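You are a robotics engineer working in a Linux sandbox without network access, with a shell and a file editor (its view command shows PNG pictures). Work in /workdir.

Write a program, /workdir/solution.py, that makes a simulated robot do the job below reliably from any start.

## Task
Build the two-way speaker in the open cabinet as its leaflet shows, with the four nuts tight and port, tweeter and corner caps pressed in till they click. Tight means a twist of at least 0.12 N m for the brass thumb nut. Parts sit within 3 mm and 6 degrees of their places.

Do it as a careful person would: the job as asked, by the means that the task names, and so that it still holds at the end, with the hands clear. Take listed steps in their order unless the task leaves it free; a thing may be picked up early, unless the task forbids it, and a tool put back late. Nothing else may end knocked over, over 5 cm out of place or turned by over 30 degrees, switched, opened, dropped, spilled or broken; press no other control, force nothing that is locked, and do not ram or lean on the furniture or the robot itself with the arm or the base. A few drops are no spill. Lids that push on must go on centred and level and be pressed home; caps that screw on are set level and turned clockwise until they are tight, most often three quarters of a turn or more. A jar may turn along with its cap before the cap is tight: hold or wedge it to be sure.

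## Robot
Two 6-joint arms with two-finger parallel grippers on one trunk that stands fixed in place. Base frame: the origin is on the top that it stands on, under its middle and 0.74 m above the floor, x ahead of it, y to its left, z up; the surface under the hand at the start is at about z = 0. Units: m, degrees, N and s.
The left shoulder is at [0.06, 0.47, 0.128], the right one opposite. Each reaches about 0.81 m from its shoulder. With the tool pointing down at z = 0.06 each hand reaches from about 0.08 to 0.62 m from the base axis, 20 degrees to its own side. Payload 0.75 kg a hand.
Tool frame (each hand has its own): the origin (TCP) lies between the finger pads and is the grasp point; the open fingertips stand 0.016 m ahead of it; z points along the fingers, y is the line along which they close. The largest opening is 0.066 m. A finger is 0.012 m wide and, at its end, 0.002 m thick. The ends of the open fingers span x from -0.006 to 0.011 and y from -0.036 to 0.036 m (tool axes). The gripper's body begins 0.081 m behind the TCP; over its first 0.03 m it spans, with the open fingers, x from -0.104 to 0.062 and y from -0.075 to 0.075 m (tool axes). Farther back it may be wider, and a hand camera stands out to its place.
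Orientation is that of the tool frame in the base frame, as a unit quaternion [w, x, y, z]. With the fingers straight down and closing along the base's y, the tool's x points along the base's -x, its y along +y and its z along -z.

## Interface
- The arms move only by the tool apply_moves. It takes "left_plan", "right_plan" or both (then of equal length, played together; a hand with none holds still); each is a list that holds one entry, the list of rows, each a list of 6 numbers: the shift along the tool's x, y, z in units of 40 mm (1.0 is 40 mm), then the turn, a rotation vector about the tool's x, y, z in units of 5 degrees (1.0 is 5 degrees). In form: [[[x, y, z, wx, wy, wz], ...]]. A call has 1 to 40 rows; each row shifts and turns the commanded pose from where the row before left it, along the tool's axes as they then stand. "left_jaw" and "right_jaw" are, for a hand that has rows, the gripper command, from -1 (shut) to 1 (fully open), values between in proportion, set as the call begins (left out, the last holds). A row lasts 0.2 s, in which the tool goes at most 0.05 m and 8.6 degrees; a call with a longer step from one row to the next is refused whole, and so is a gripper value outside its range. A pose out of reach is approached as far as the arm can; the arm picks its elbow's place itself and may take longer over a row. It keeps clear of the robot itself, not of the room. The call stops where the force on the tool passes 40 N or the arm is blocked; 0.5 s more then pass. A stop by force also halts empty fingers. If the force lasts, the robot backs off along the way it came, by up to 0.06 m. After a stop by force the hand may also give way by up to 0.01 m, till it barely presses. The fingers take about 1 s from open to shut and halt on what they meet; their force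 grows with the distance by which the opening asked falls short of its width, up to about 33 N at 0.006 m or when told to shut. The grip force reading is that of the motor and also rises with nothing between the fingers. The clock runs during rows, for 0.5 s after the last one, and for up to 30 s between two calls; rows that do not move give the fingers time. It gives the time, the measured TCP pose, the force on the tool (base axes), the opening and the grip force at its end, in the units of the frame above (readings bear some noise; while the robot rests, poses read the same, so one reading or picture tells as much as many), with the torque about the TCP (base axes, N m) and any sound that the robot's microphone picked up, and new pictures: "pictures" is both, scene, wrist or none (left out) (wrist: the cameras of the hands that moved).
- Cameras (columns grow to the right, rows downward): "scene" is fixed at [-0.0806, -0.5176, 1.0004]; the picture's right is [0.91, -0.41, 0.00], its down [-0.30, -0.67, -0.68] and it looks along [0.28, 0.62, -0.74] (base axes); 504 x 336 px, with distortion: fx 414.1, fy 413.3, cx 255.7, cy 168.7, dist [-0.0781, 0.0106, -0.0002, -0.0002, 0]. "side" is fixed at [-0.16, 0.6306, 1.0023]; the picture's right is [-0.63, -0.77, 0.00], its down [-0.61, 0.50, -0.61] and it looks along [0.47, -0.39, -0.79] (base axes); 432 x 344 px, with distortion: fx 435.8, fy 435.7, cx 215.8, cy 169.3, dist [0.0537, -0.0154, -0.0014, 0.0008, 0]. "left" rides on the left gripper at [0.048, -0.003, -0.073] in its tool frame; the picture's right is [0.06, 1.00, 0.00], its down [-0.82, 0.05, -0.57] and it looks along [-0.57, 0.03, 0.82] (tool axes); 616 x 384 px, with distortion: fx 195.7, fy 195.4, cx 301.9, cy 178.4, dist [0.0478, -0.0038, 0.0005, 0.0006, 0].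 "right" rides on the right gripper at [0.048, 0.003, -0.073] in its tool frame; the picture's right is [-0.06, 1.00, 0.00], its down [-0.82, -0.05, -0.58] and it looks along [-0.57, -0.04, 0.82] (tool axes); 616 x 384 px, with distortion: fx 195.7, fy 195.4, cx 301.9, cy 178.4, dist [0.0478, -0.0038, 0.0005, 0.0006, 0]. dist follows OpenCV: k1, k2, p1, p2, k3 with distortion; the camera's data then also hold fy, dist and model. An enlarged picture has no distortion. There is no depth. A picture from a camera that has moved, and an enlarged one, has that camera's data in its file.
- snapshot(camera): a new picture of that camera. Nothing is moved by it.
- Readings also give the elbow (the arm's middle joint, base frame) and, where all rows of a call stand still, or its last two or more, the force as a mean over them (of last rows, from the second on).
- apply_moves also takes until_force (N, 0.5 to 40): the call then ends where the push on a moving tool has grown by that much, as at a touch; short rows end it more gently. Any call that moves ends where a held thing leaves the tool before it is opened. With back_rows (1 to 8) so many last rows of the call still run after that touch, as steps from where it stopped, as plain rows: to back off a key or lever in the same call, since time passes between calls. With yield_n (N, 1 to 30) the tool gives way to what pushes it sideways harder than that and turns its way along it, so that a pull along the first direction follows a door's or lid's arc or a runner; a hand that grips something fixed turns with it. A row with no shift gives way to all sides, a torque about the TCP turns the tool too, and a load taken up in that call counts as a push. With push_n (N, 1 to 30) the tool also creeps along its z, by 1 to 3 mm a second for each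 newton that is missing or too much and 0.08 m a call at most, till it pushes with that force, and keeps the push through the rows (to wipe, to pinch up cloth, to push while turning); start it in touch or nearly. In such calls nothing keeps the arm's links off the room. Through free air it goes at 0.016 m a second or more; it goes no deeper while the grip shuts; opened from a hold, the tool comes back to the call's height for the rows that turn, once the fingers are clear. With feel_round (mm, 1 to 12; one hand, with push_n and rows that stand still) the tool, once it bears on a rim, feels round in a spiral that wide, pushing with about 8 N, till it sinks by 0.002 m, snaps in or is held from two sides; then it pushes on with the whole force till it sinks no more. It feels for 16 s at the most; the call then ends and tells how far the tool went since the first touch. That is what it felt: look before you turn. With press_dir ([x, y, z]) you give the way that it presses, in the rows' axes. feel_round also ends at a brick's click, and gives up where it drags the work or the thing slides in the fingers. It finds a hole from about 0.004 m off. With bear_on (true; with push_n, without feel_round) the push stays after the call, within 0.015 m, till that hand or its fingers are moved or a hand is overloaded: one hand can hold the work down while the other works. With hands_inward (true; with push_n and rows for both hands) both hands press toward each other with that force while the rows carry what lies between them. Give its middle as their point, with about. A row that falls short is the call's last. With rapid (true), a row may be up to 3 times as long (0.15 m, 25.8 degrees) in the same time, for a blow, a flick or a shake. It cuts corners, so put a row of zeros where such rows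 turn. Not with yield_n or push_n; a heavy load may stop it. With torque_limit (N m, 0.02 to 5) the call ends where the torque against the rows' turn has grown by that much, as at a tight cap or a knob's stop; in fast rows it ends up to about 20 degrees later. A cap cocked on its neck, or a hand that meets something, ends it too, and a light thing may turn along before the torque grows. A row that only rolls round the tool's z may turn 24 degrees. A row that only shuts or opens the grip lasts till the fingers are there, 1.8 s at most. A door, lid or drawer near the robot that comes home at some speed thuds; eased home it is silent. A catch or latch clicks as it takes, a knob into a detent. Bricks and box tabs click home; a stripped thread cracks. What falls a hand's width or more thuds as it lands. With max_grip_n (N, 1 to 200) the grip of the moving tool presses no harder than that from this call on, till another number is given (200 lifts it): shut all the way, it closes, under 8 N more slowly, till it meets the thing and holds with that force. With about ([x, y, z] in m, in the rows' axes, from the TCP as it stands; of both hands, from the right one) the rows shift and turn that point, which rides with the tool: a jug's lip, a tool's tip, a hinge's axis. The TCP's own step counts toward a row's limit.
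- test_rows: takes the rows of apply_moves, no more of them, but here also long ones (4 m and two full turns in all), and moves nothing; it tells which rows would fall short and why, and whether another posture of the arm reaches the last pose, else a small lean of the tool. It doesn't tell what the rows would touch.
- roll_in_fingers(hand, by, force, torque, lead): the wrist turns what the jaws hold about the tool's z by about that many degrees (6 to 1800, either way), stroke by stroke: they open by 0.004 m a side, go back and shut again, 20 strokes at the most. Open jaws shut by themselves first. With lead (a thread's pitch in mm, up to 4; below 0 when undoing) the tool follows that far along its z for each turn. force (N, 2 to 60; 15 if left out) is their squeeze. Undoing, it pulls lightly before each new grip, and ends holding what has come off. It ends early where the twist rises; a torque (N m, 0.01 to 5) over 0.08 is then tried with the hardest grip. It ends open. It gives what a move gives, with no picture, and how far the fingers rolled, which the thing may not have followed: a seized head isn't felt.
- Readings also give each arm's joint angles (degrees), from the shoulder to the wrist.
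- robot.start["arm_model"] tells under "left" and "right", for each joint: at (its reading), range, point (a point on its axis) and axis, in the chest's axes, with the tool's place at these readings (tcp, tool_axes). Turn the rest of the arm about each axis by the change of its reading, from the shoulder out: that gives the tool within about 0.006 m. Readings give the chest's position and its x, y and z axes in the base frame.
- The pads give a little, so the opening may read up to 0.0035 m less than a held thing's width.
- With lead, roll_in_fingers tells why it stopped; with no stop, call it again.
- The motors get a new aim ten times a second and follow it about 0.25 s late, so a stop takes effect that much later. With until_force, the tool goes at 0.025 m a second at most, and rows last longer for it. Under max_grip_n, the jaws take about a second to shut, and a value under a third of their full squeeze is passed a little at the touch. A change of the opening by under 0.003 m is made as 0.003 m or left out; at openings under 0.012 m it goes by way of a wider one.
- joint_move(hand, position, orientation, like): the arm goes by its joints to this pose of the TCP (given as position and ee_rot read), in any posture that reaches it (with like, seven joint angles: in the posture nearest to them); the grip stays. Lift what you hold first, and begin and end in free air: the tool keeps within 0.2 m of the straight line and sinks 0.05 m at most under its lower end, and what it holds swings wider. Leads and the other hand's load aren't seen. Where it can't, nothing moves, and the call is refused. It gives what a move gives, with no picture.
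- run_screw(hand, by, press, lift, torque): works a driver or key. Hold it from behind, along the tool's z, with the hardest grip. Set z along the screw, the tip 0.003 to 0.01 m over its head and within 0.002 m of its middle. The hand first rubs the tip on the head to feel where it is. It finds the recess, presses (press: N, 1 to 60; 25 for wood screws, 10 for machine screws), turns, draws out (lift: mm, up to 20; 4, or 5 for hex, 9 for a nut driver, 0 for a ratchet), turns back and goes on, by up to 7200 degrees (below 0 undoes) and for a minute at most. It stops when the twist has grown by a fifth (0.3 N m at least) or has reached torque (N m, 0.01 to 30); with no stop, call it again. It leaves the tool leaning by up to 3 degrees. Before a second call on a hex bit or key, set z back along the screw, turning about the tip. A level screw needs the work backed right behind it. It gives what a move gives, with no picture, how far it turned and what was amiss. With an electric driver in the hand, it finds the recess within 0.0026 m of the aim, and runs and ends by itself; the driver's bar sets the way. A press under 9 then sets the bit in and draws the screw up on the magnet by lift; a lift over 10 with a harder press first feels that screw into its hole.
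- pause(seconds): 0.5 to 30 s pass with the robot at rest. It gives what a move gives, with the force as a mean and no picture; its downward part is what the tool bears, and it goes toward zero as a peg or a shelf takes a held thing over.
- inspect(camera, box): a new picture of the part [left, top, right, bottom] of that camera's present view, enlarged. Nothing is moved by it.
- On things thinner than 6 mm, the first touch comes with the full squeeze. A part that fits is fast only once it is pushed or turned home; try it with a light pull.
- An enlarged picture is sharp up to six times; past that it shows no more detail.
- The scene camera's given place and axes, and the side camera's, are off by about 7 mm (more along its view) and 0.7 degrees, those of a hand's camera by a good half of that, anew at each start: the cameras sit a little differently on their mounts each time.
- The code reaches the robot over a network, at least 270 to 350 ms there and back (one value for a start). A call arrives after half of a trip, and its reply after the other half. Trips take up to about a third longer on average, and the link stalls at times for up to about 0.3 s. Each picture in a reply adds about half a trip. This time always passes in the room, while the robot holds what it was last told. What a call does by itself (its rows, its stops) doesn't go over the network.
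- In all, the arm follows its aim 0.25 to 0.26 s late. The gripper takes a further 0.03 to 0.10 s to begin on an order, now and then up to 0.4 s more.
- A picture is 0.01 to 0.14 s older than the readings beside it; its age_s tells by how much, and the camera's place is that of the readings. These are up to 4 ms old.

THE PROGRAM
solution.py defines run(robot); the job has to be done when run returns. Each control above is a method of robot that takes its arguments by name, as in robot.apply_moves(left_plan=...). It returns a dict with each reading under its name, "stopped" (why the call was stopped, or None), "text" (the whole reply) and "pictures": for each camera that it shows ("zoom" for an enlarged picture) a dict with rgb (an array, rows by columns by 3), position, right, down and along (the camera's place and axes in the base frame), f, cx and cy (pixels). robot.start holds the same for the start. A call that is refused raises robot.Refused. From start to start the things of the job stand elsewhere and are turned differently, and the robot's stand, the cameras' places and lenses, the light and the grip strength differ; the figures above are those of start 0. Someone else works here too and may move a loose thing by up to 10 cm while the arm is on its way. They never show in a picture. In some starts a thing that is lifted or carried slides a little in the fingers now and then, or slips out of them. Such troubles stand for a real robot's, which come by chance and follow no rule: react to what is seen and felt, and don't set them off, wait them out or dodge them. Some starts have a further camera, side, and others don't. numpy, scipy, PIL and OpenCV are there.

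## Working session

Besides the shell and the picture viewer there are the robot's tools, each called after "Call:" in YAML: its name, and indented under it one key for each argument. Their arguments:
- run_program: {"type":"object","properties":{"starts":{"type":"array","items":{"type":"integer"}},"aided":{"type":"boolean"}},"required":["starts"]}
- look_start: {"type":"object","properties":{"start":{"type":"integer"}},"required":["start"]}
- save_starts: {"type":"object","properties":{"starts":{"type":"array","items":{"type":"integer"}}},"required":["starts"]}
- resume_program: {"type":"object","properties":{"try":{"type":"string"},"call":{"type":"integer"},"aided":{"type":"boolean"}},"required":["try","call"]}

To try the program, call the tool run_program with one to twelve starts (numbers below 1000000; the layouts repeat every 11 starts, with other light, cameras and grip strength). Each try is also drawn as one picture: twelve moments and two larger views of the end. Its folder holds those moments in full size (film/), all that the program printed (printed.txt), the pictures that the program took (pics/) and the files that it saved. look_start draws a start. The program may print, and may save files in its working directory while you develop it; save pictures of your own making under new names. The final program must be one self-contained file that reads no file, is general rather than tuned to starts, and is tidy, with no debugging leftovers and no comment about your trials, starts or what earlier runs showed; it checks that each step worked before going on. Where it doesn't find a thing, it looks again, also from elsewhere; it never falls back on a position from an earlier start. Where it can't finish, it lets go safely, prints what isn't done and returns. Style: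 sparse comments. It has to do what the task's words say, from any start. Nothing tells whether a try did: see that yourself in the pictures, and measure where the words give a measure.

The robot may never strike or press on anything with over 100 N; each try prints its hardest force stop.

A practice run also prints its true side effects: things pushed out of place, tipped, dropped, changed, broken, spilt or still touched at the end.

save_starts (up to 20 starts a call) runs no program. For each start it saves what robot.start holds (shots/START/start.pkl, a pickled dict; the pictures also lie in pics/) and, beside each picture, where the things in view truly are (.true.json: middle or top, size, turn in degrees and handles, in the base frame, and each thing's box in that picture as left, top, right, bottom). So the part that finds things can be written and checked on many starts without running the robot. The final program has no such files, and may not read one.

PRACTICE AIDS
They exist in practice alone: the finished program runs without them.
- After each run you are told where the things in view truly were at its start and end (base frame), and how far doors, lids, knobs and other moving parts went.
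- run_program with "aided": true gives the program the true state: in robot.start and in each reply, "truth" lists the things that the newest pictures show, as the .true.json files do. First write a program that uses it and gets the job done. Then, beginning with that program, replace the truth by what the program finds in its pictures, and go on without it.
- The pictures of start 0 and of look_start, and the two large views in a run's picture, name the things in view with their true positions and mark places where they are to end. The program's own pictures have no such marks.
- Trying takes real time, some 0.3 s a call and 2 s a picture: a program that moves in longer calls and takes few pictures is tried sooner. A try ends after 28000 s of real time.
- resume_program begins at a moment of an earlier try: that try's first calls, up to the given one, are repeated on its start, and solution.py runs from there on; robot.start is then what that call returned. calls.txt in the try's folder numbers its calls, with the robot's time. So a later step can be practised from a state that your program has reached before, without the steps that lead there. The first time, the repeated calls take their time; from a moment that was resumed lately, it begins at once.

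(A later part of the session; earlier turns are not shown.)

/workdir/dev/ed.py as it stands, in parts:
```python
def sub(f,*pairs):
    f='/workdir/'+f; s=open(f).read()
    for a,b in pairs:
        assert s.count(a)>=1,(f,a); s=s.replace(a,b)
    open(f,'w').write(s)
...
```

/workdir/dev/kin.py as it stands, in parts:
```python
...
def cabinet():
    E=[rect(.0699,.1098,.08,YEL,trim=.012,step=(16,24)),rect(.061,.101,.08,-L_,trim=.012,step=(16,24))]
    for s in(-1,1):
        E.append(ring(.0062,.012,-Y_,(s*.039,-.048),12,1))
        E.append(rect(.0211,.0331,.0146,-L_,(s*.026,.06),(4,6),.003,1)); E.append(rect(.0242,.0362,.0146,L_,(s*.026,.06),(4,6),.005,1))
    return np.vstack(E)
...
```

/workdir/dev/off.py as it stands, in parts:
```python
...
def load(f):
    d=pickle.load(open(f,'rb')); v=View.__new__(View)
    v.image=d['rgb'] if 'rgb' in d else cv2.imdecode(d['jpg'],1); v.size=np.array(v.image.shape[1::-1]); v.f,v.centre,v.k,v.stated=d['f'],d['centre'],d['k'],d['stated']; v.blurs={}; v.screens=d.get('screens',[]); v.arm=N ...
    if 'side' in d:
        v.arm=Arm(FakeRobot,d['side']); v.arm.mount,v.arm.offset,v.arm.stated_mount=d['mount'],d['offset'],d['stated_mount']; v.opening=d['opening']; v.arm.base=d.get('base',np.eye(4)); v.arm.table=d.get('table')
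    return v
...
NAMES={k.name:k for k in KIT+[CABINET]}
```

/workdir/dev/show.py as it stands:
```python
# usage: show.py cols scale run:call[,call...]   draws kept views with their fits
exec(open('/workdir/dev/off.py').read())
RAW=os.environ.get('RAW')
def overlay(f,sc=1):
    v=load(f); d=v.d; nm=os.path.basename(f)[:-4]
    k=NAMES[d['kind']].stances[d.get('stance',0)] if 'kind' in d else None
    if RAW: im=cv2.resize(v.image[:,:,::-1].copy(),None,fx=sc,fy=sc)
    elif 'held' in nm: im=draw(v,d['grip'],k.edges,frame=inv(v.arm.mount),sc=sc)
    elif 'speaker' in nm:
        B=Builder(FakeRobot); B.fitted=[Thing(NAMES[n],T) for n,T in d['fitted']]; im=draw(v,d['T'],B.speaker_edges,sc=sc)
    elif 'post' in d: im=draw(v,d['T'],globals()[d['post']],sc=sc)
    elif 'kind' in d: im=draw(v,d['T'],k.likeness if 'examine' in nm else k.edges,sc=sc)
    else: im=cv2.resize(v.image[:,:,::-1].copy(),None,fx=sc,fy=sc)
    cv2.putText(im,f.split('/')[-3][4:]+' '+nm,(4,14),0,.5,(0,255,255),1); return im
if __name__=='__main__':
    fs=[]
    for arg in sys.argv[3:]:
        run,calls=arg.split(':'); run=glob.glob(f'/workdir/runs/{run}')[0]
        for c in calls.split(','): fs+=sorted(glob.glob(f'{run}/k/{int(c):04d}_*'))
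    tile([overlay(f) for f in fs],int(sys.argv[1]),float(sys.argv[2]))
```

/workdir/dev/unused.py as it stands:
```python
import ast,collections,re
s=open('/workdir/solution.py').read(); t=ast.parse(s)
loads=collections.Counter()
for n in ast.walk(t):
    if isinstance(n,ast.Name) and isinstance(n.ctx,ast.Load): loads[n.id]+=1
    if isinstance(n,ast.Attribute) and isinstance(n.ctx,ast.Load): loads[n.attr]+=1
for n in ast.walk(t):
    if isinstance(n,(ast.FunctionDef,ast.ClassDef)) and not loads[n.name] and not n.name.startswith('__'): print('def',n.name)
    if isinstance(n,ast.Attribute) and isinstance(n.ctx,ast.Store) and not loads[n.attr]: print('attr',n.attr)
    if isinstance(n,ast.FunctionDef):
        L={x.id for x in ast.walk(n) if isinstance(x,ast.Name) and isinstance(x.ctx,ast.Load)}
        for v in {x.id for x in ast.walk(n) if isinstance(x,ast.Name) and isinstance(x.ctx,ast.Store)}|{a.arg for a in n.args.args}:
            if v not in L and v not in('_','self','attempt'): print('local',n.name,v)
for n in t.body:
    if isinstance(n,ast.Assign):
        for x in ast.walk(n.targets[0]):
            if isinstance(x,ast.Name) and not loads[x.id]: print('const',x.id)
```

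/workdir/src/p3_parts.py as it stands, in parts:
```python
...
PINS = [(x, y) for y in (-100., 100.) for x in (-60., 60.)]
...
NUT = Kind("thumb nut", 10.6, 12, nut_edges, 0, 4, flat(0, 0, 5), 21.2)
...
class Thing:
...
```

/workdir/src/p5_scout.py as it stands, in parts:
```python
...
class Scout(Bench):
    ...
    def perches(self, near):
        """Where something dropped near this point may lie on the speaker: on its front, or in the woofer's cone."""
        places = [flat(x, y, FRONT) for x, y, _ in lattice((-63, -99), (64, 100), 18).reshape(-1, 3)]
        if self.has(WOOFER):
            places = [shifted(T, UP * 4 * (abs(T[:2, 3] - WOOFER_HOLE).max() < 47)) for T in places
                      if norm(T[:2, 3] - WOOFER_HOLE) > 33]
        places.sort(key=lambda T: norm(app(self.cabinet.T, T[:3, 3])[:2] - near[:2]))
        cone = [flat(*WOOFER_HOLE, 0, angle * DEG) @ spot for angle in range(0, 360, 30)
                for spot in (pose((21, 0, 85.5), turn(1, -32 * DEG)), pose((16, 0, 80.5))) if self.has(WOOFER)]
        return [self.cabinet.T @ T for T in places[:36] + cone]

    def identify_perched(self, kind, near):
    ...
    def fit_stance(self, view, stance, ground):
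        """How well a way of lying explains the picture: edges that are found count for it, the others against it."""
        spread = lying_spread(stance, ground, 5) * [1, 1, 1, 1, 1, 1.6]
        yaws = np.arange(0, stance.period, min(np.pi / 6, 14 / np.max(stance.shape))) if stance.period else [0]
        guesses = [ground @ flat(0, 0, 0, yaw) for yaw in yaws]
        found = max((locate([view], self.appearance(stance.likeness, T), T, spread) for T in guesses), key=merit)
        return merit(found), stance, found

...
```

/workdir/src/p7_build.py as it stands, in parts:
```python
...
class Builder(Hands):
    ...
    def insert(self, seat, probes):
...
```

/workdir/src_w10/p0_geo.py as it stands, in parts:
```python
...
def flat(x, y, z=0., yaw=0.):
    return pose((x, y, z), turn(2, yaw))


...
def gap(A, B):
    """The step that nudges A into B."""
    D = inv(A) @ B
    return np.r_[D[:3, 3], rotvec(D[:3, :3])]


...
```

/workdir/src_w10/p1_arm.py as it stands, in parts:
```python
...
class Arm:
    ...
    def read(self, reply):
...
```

View /workdir/runs/049_start95/film.png

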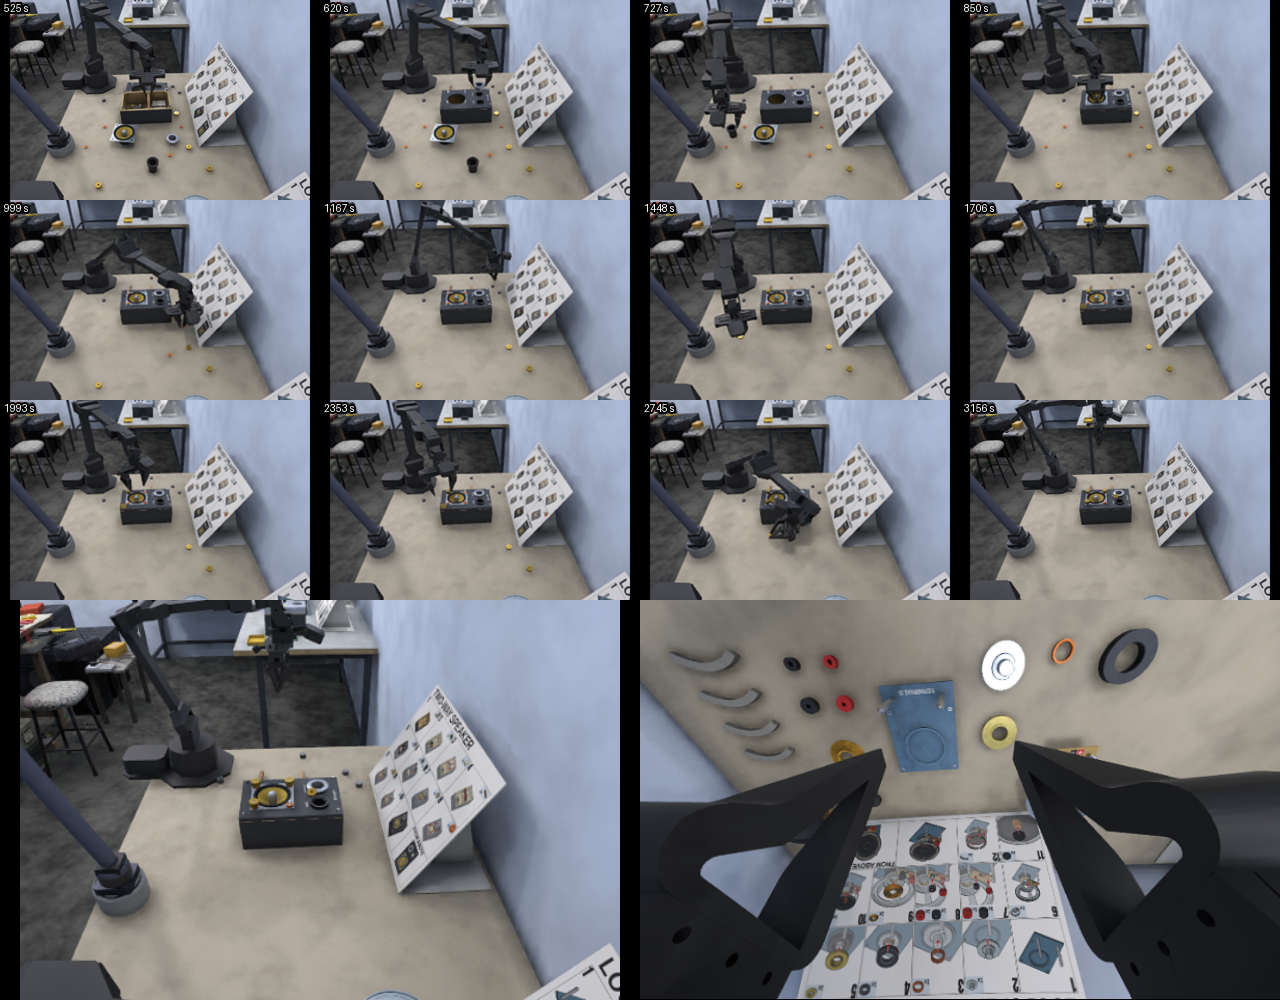

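```bash
cd /workdir && tail -42 runs/049_start95/log.txt | cut -c1-220; grep -n "cap" runs/041_start95/log.txt | grep "identify\|take\|set down" | cut -c1-200; RAW=1 python3 dev/show.py 3 1 049_start95:772,799,801,904 
```

```text
[1342 2992s] identify corner cap [(2.82, array([111., 309.])), (2.79, array([503., 364.])), (2.76, array([470., 424.])), (2.66, array([354., 516.]))]
[1342 2992s] fallen thumb nut []
[1342 2992s] inside thumb nut []
[1366 3040s] leaflet 192.0 0.68 160 [538.59 199.62   1.17] 0.41
[1366 3040s] identify thumb nut []
[1366 3040s] identify corner cap [(2.87, array([111., 307.])), (2.84, array([502., 364.])), (2.79, array([470., 423.])), (2.79, array([353., 516.]))]
[1366 3040s] fallen thumb nut []
[1366 3040s] inside thumb nut []
[1390 3086s] leaflet 192.0 0.59 114 [537.04 194.07   0.25] 0.36
[1390 3086s] identify thumb nut []
[1390 3086s] identify corner cap [(2.97, array([112., 308.])), (2.94, array([502., 365.])), (2.89, array([471., 424.])), (2.71, array([354., 515.]))]
[1390 3086s] fallen thumb nut []
[1390 3086s] inside thumb nut []
[1390 3086s] TROUBLE no thumb nut was found
[1392 3092s] === state nut wall 3277
[1394 3097s] sight corner cap 0.84 32 [ 0.99  0.15 -0.09]
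[1398 3104s]   settle [ 0.02  0.02 -0.64] [ 0.3   0.06 -0.21 -0.33  0.38  0.49] [ 69.87 -19.39 153.61   5.78  44.23  -5.41]
[1398 3104s] take corner cap left spin 285.0 pitch 0.0 skew 0.0 cant 0.0 room 12.58 miss 0.03 high 0.64
[1399 3106s] shut 16.8 31.9
[1402 3109s] held corner cap 1.0 20 [ 0.67  0.13 -0.03] [ 0.11 -0.11 -0.  ]
[1405 3116s] DROPPED corner cap 15 15 [232.52 257.94 120.96] outside -16.84
[1406 3118s] SETBACK lost over the seat
[1409 3120s] speaker 0.73 0.83 100 [ 0.46 -0.18 -0.  ] [ 0.   -0.    0.05]
[1410 3120s] seat both 0.29 [-1.84 -1.69 -0.  ] 0.32 [-1.73 -1.64 -0.82]
[1410 3120s] seat corner cap 0.29 11 [-1.84 -1.69 -0.  ] [-0. -0.  0.]
[1412 3124s] speaker 0.87 0.87 103 [-0.31 -0.04 -0.  ] [ 0.   -0.    0.11]
[1413 3124s] seat both 0.16 [-0.06  0.22  0.  ] 0.16 [-0.12 -0.21 -1.95]
[1413 3124s] seat corner cap 0.16 11 [-0.06  0.22  0.  ] [-0. -0.  0.]
[1415 3129s] speaker 0.63 0.89 60 [-0.91  0.3  -0.  ] [-0.   -0.    1.48]
[1416 3129s] seat both 0.14 [-0.16  0.05  0.  ] 0.14 [-0.16  0.16  1.15]
[1416 3129s] seat corner cap 0.14 14 [-0.16  0.05  0.  ] [-0. -0. -0.]
[1416 3129s] NOT SEATED False
[1418 3133s] identify corner cap []
[1418 3133s] fallen corner cap [(0.65, 1, array([132., 396.])), (0.83, 2, array([131., 397.]))]
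[1420 3137s] examine corner cap [(2, 80, 1.0), (0, 36, 1.0), (1, -39, 0.26)] [132.76 395.42]
[1420 3137s] SETBACK the corner cap is not in its place
[1423 3141s] watch 5 0.7 0.95 272 [1.12 0.97 0.  ] [-0.   -0.   -1.11]
[1425 3145s] speaker 0.88 0.96 315 [ 0.04 -1.22 -0.  ] [ 0.   -0.   -0.27]
[1425 3145s] TROUBLE the corner cap is out of reach
[1427 3148s] === state cap wall 3318
[1427 3148s] TROUBLE the corner cap is out of reach
[1429 3150s] === state cap wall 3320
34:[59 141s] identify corner cap [(2.82, array([503., 364.])), (2.79, array([112., 308.])), (2.76, array([470., 423.])), (2.63, array([354., 515.]))]
499:[991 1897s] take corner cap left spin 285.0 pitch 0.0 skew 0.0 cant 0.0 room 12.62 miss 1.38 high 0.65
523:[1031 1960s] take corner cap left spin 15.0 pitch 0.0 skew 0.0 cant 0.0 room 43.77 miss 0.96 high 0.24
548:[1080 2043s] take corner cap left spin 0.0 pitch 0.0 skew 0.0 cant 0.0 room 15.72 miss 0.12 high -0.26
567:[1114 2098s] identify corner cap [(2.68, array([417., 408.]))]
571:[1122 2113s] take corner cap left spin 345.0 pitch 0.0 skew 0.0 cant 0.0 room 31.5 miss 0.78 high 0.87
```

View /tmp/m.png

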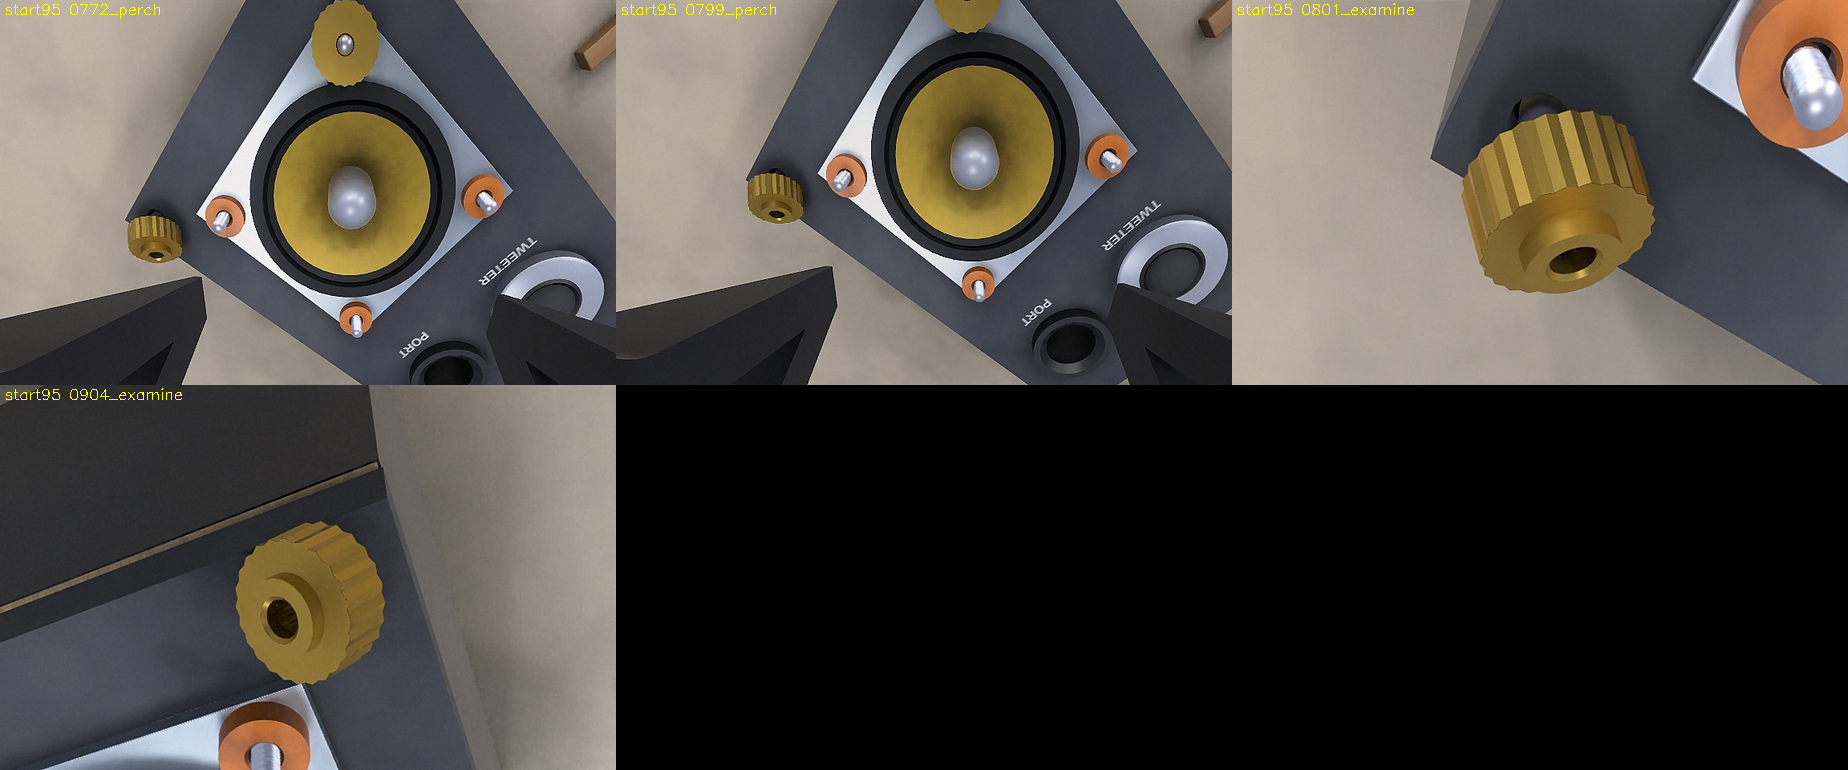

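```bash
cd /workdir && python3 - <<'E'
import sys; sys.path.insert(0,'dev')
from ed import sub
sub('src/p5_scout.py',
('''may lie on the speaker: on its front, or in the woofer's cone."""''','''may lie on the speaker: on its front, on a pin, or in the woofer."""'''),
("""        return [self.cabinet.T @ T for T in places[:36] + cone]
""","""        return [self.cabinet.T @ T for T in places[:36] + [flat(*pin, 95.5) for pin in PINS] + cone]
"""))
E
cat /tmp/p2.py; cat dev/off.py
```

```text
exec(open('/workdir/dev/off.py').read())
cv2.setNumThreads(1)
from multiprocessing import Pool
def one(f):
    v=load(f); d=v.d; kind=NAMES[d['kind']]
    if d['T'][2,3]<50: return
    n=int(os.path.basename(f)[:4]); sp=[g for g in sorted(glob.glob(os.path.dirname(f)+'/*_perch.pkl')) if int(os.path.basename(g)[:4])<n]
    if not sp or n-int(os.path.basename(sp[-1])[:4])>2: return
    p=pickle.load(open(sp[-1],'rb'))
    B=Builder(FakeRobot); B.cabinet.T=p['cab']; B.fitted=[Thing(NAMES[n],T) for n,T in p['fitted']]
    m,st,found=max((B.fit_stance(v,st,p['T']) for st in kind.stances),key=lambda r:r[0])
    return f[14:],kind.name,kind.stances.index(st),round(m),round(found.share,2),round(coloured(v,Thing(st,found.T)),2),gap(p['cab'],found.T)[:3].round()
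fs=sorted(glob.glob('/workdir/runs/029*/k/*_examine.pkl')+glob.glob('/workdir/runs/033_start7[78]/k/*_examine.pkl')+glob.glob('/workdir/runs/040*/k/*_examine.pkl')+glob.glob('/workdir/runs/042_start95/k/*_examine.pkl')+glob.glob('/workdir/runs/042_start102/k/*_examine.pkl')+glob.glob('/workdir/runs/042_start97/k/0[68]*_examine.pkl')+glob.glob('/workdir/runs/042_start97/k/13*_examine.pkl'))
for r in Pool(2).map(one,fs,1):
    if r: print(*r)
# offline harness: loads the src parts and rebuilds views from kept pickles
import sys,glob,pickle,os,time
for f in sorted(glob.glob('/workdir/src/p*.py')): exec(compile(open(f).read(),f,'exec'))
np.set_printoptions(precision=2,suppress=True,linewidth=200)
def log(*a): pass
def keep(*a,**k): pass
class FakeRobot: start=pickle.load(open('/workdir/shots/0/start.pkl','rb'))
def load(f):
    d=pickle.load(open(f,'rb')); v=View.__new__(View)
    v.image=d['rgb'] if 'rgb' in d else cv2.imdecode(d['jpg'],1); v.size=np.array(v.image.shape[1::-1]); v.f,v.centre,v.k,v.stated=d['f'],d['centre'],d['k'],d['stated']; v.blurs={}; v.screens=d.get('screens',[]); v.arm=None; v.d=d
    if 'side' in d:
        v.arm=Arm(FakeRobot,d['side']); v.arm.mount,v.arm.offset,v.arm.stated_mount=d['mount'],d['offset'],d['stated_mount']; v.opening=d['opening']; v.arm.base=d.get('base',np.eye(4)); v.arm.table=d.get('table')
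    return v
def draw(v,T,model,im=None,sc=1,col=(0,0,255),frame=None):
    if im is None: im=cv2.resize(v.image[:,:,::-1].copy(),None,fx=sc,fy=sc,interpolation=cv2.INTER_CUBIC)
    C=(inv(v.eye) if frame is None else frame)@T; E=visible_edges(v,C,model)
    for p in v.project(app(C,E[:,:3])): cv2.circle(im,(int((p[0]+.5)*sc*16-8),int((p[1]+.5)*sc*16-8)),16,col,-1,cv2.LINE_AA,4)
    return im
def tile(ims,nc,sc=1,out='/tmp/m.png'):
    h=max(i.shape[0] for i in ims); w=max(i.shape[1] for i in ims); M=np.zeros((-(-len(ims)//nc)*h,nc*w,3),np.uint8)
    for k,i in enumerate(ims): M[k//nc*h:k//nc*h+i.shape[0],k%nc*w:k%nc*w+i.shape[1]]=i
    cv2.imwrite(out,cv2.resize(M,None,fx=sc,fy=sc,interpolation=cv2.INTER_AREA))
KINDS={'cabinet':CABINET,'board':BOARD,'block':BLOCK,'brace':BRACE,'baffle':BAFFLE,'tweeter':TWEETER,'tube':PORT,'woofer':WOOFER,'washer':WASHER,'nut':NUT,'cap':CAP}
SURVEYS=['/workdir/runs/009_start7']+[f'/workdir/runs/010_start{k}' for k in(0,3,5,6,8,9)]
def truths(tr):
    return [Thing(KINDS[t['name'].split()[-1]],flat(t['centre'][0]*1000,t['centre'][1]*1000,12 if 'baffle' in t['name'] else 0,t['yaw']*DEG)) for t in tr if t['name'].split()[-1] in KINDS]

NAMES={k.name:k for k in KIT+[CABINET]}
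```

```bash
cd /workdir && cat > /tmp/q1.py <<'E'
exec(open('/workdir/dev/off.py').read())
v=load('/workdir/runs/049_start95/k/0772_perch.pkl'); p=v.d
B=Builder(FakeRobot); B.cabinet.T=p['cab']; B.fitted=[Thing(NAMES[n],T) for n,T in p['fitted']]
T=B.cabinet.T@flat(60,-100,95.5)
for f in ('0772_perch','0801_examine','0904_examine'):
  v=load(f'/workdir/runs/049_start95/k/{f}.pkl')
  for st in NUT.stances:
    m,_,found=B.fit_stance(v,st,T); print(f,NUT.stances.index(st),m,found.share,gap(p['cab'],found.T)*[1,1,1,57,57,57])
E
python3 /tmp/q1.py
```

```text
0772_perch 0 -50.000000000000014 0.36470588235294116 [ 60.85 -97.31  94.61 -14.16  -2.65   0.  ]
0772_perch 1 3.4999999999999796 0.6120689655172413 [ 59.2  -96.73  93.99  -7.64   3.41  27.67]
0772_perch 2 -78.00000000000003 0.3442622950819672 [ 64.4  -94.27  94.32  -0.51   4.35   0.  ]
0801_examine 0 -18.500000000000014 0.5119047619047619 [ 64.29 -94.41  93.41   0.9   -6.09  -0.  ]
0801_examine 1 -1.4999999999999947 0.5930232558139535 [  61.11  -95.04   93.69  -14.99    1.6  -135.94]
0801_examine 2 -23.49999999999998 0.5271317829457365 [ 64.8  -94.34  95.67  -8.3   -2.06   0.  ]
0904_examine 0 -31.000000000000004 0.4523809523809524 [ 64.04 -93.65  94.55  10.04  13.32  -0.01]
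0904_examine 1 -40.499999999999986 0.4329896907216495 [ 63.03 -97.37  93.97  -3.78   5.28  19.3 ]
0904_examine 2 -72.00000000000003 0.36585365853658536 [ 64.53 -94.02  95.61   5.14  -6.57  -0.  ]
```

```bash
cd /workdir && python3 - <<'E'
import sys; sys.path.insert(0,'dev')
from ed import sub
sub('src/p5_scout.py',
('''may lie on the speaker: on its front, on a pin, or in the woofer."""''','''may lie on the speaker: on its front, or in the woofer's cone."""'''),
("""        return [self.cabinet.T @ T for T in places[:36] + [flat(*pin, 95.5) for pin in PINS] + cone]
""","""        return [self.cabinet.T @ T for T in places[:36] + cone]
"""))
E
python3 dev/final.py; awk 'length>120' solution.py; python3 dev/unused.py; wc solution.py; ./build.sh full
```

```text
2244 lines; longest 120
def run
local model eye
  2244  14072 110426 solution.py
```

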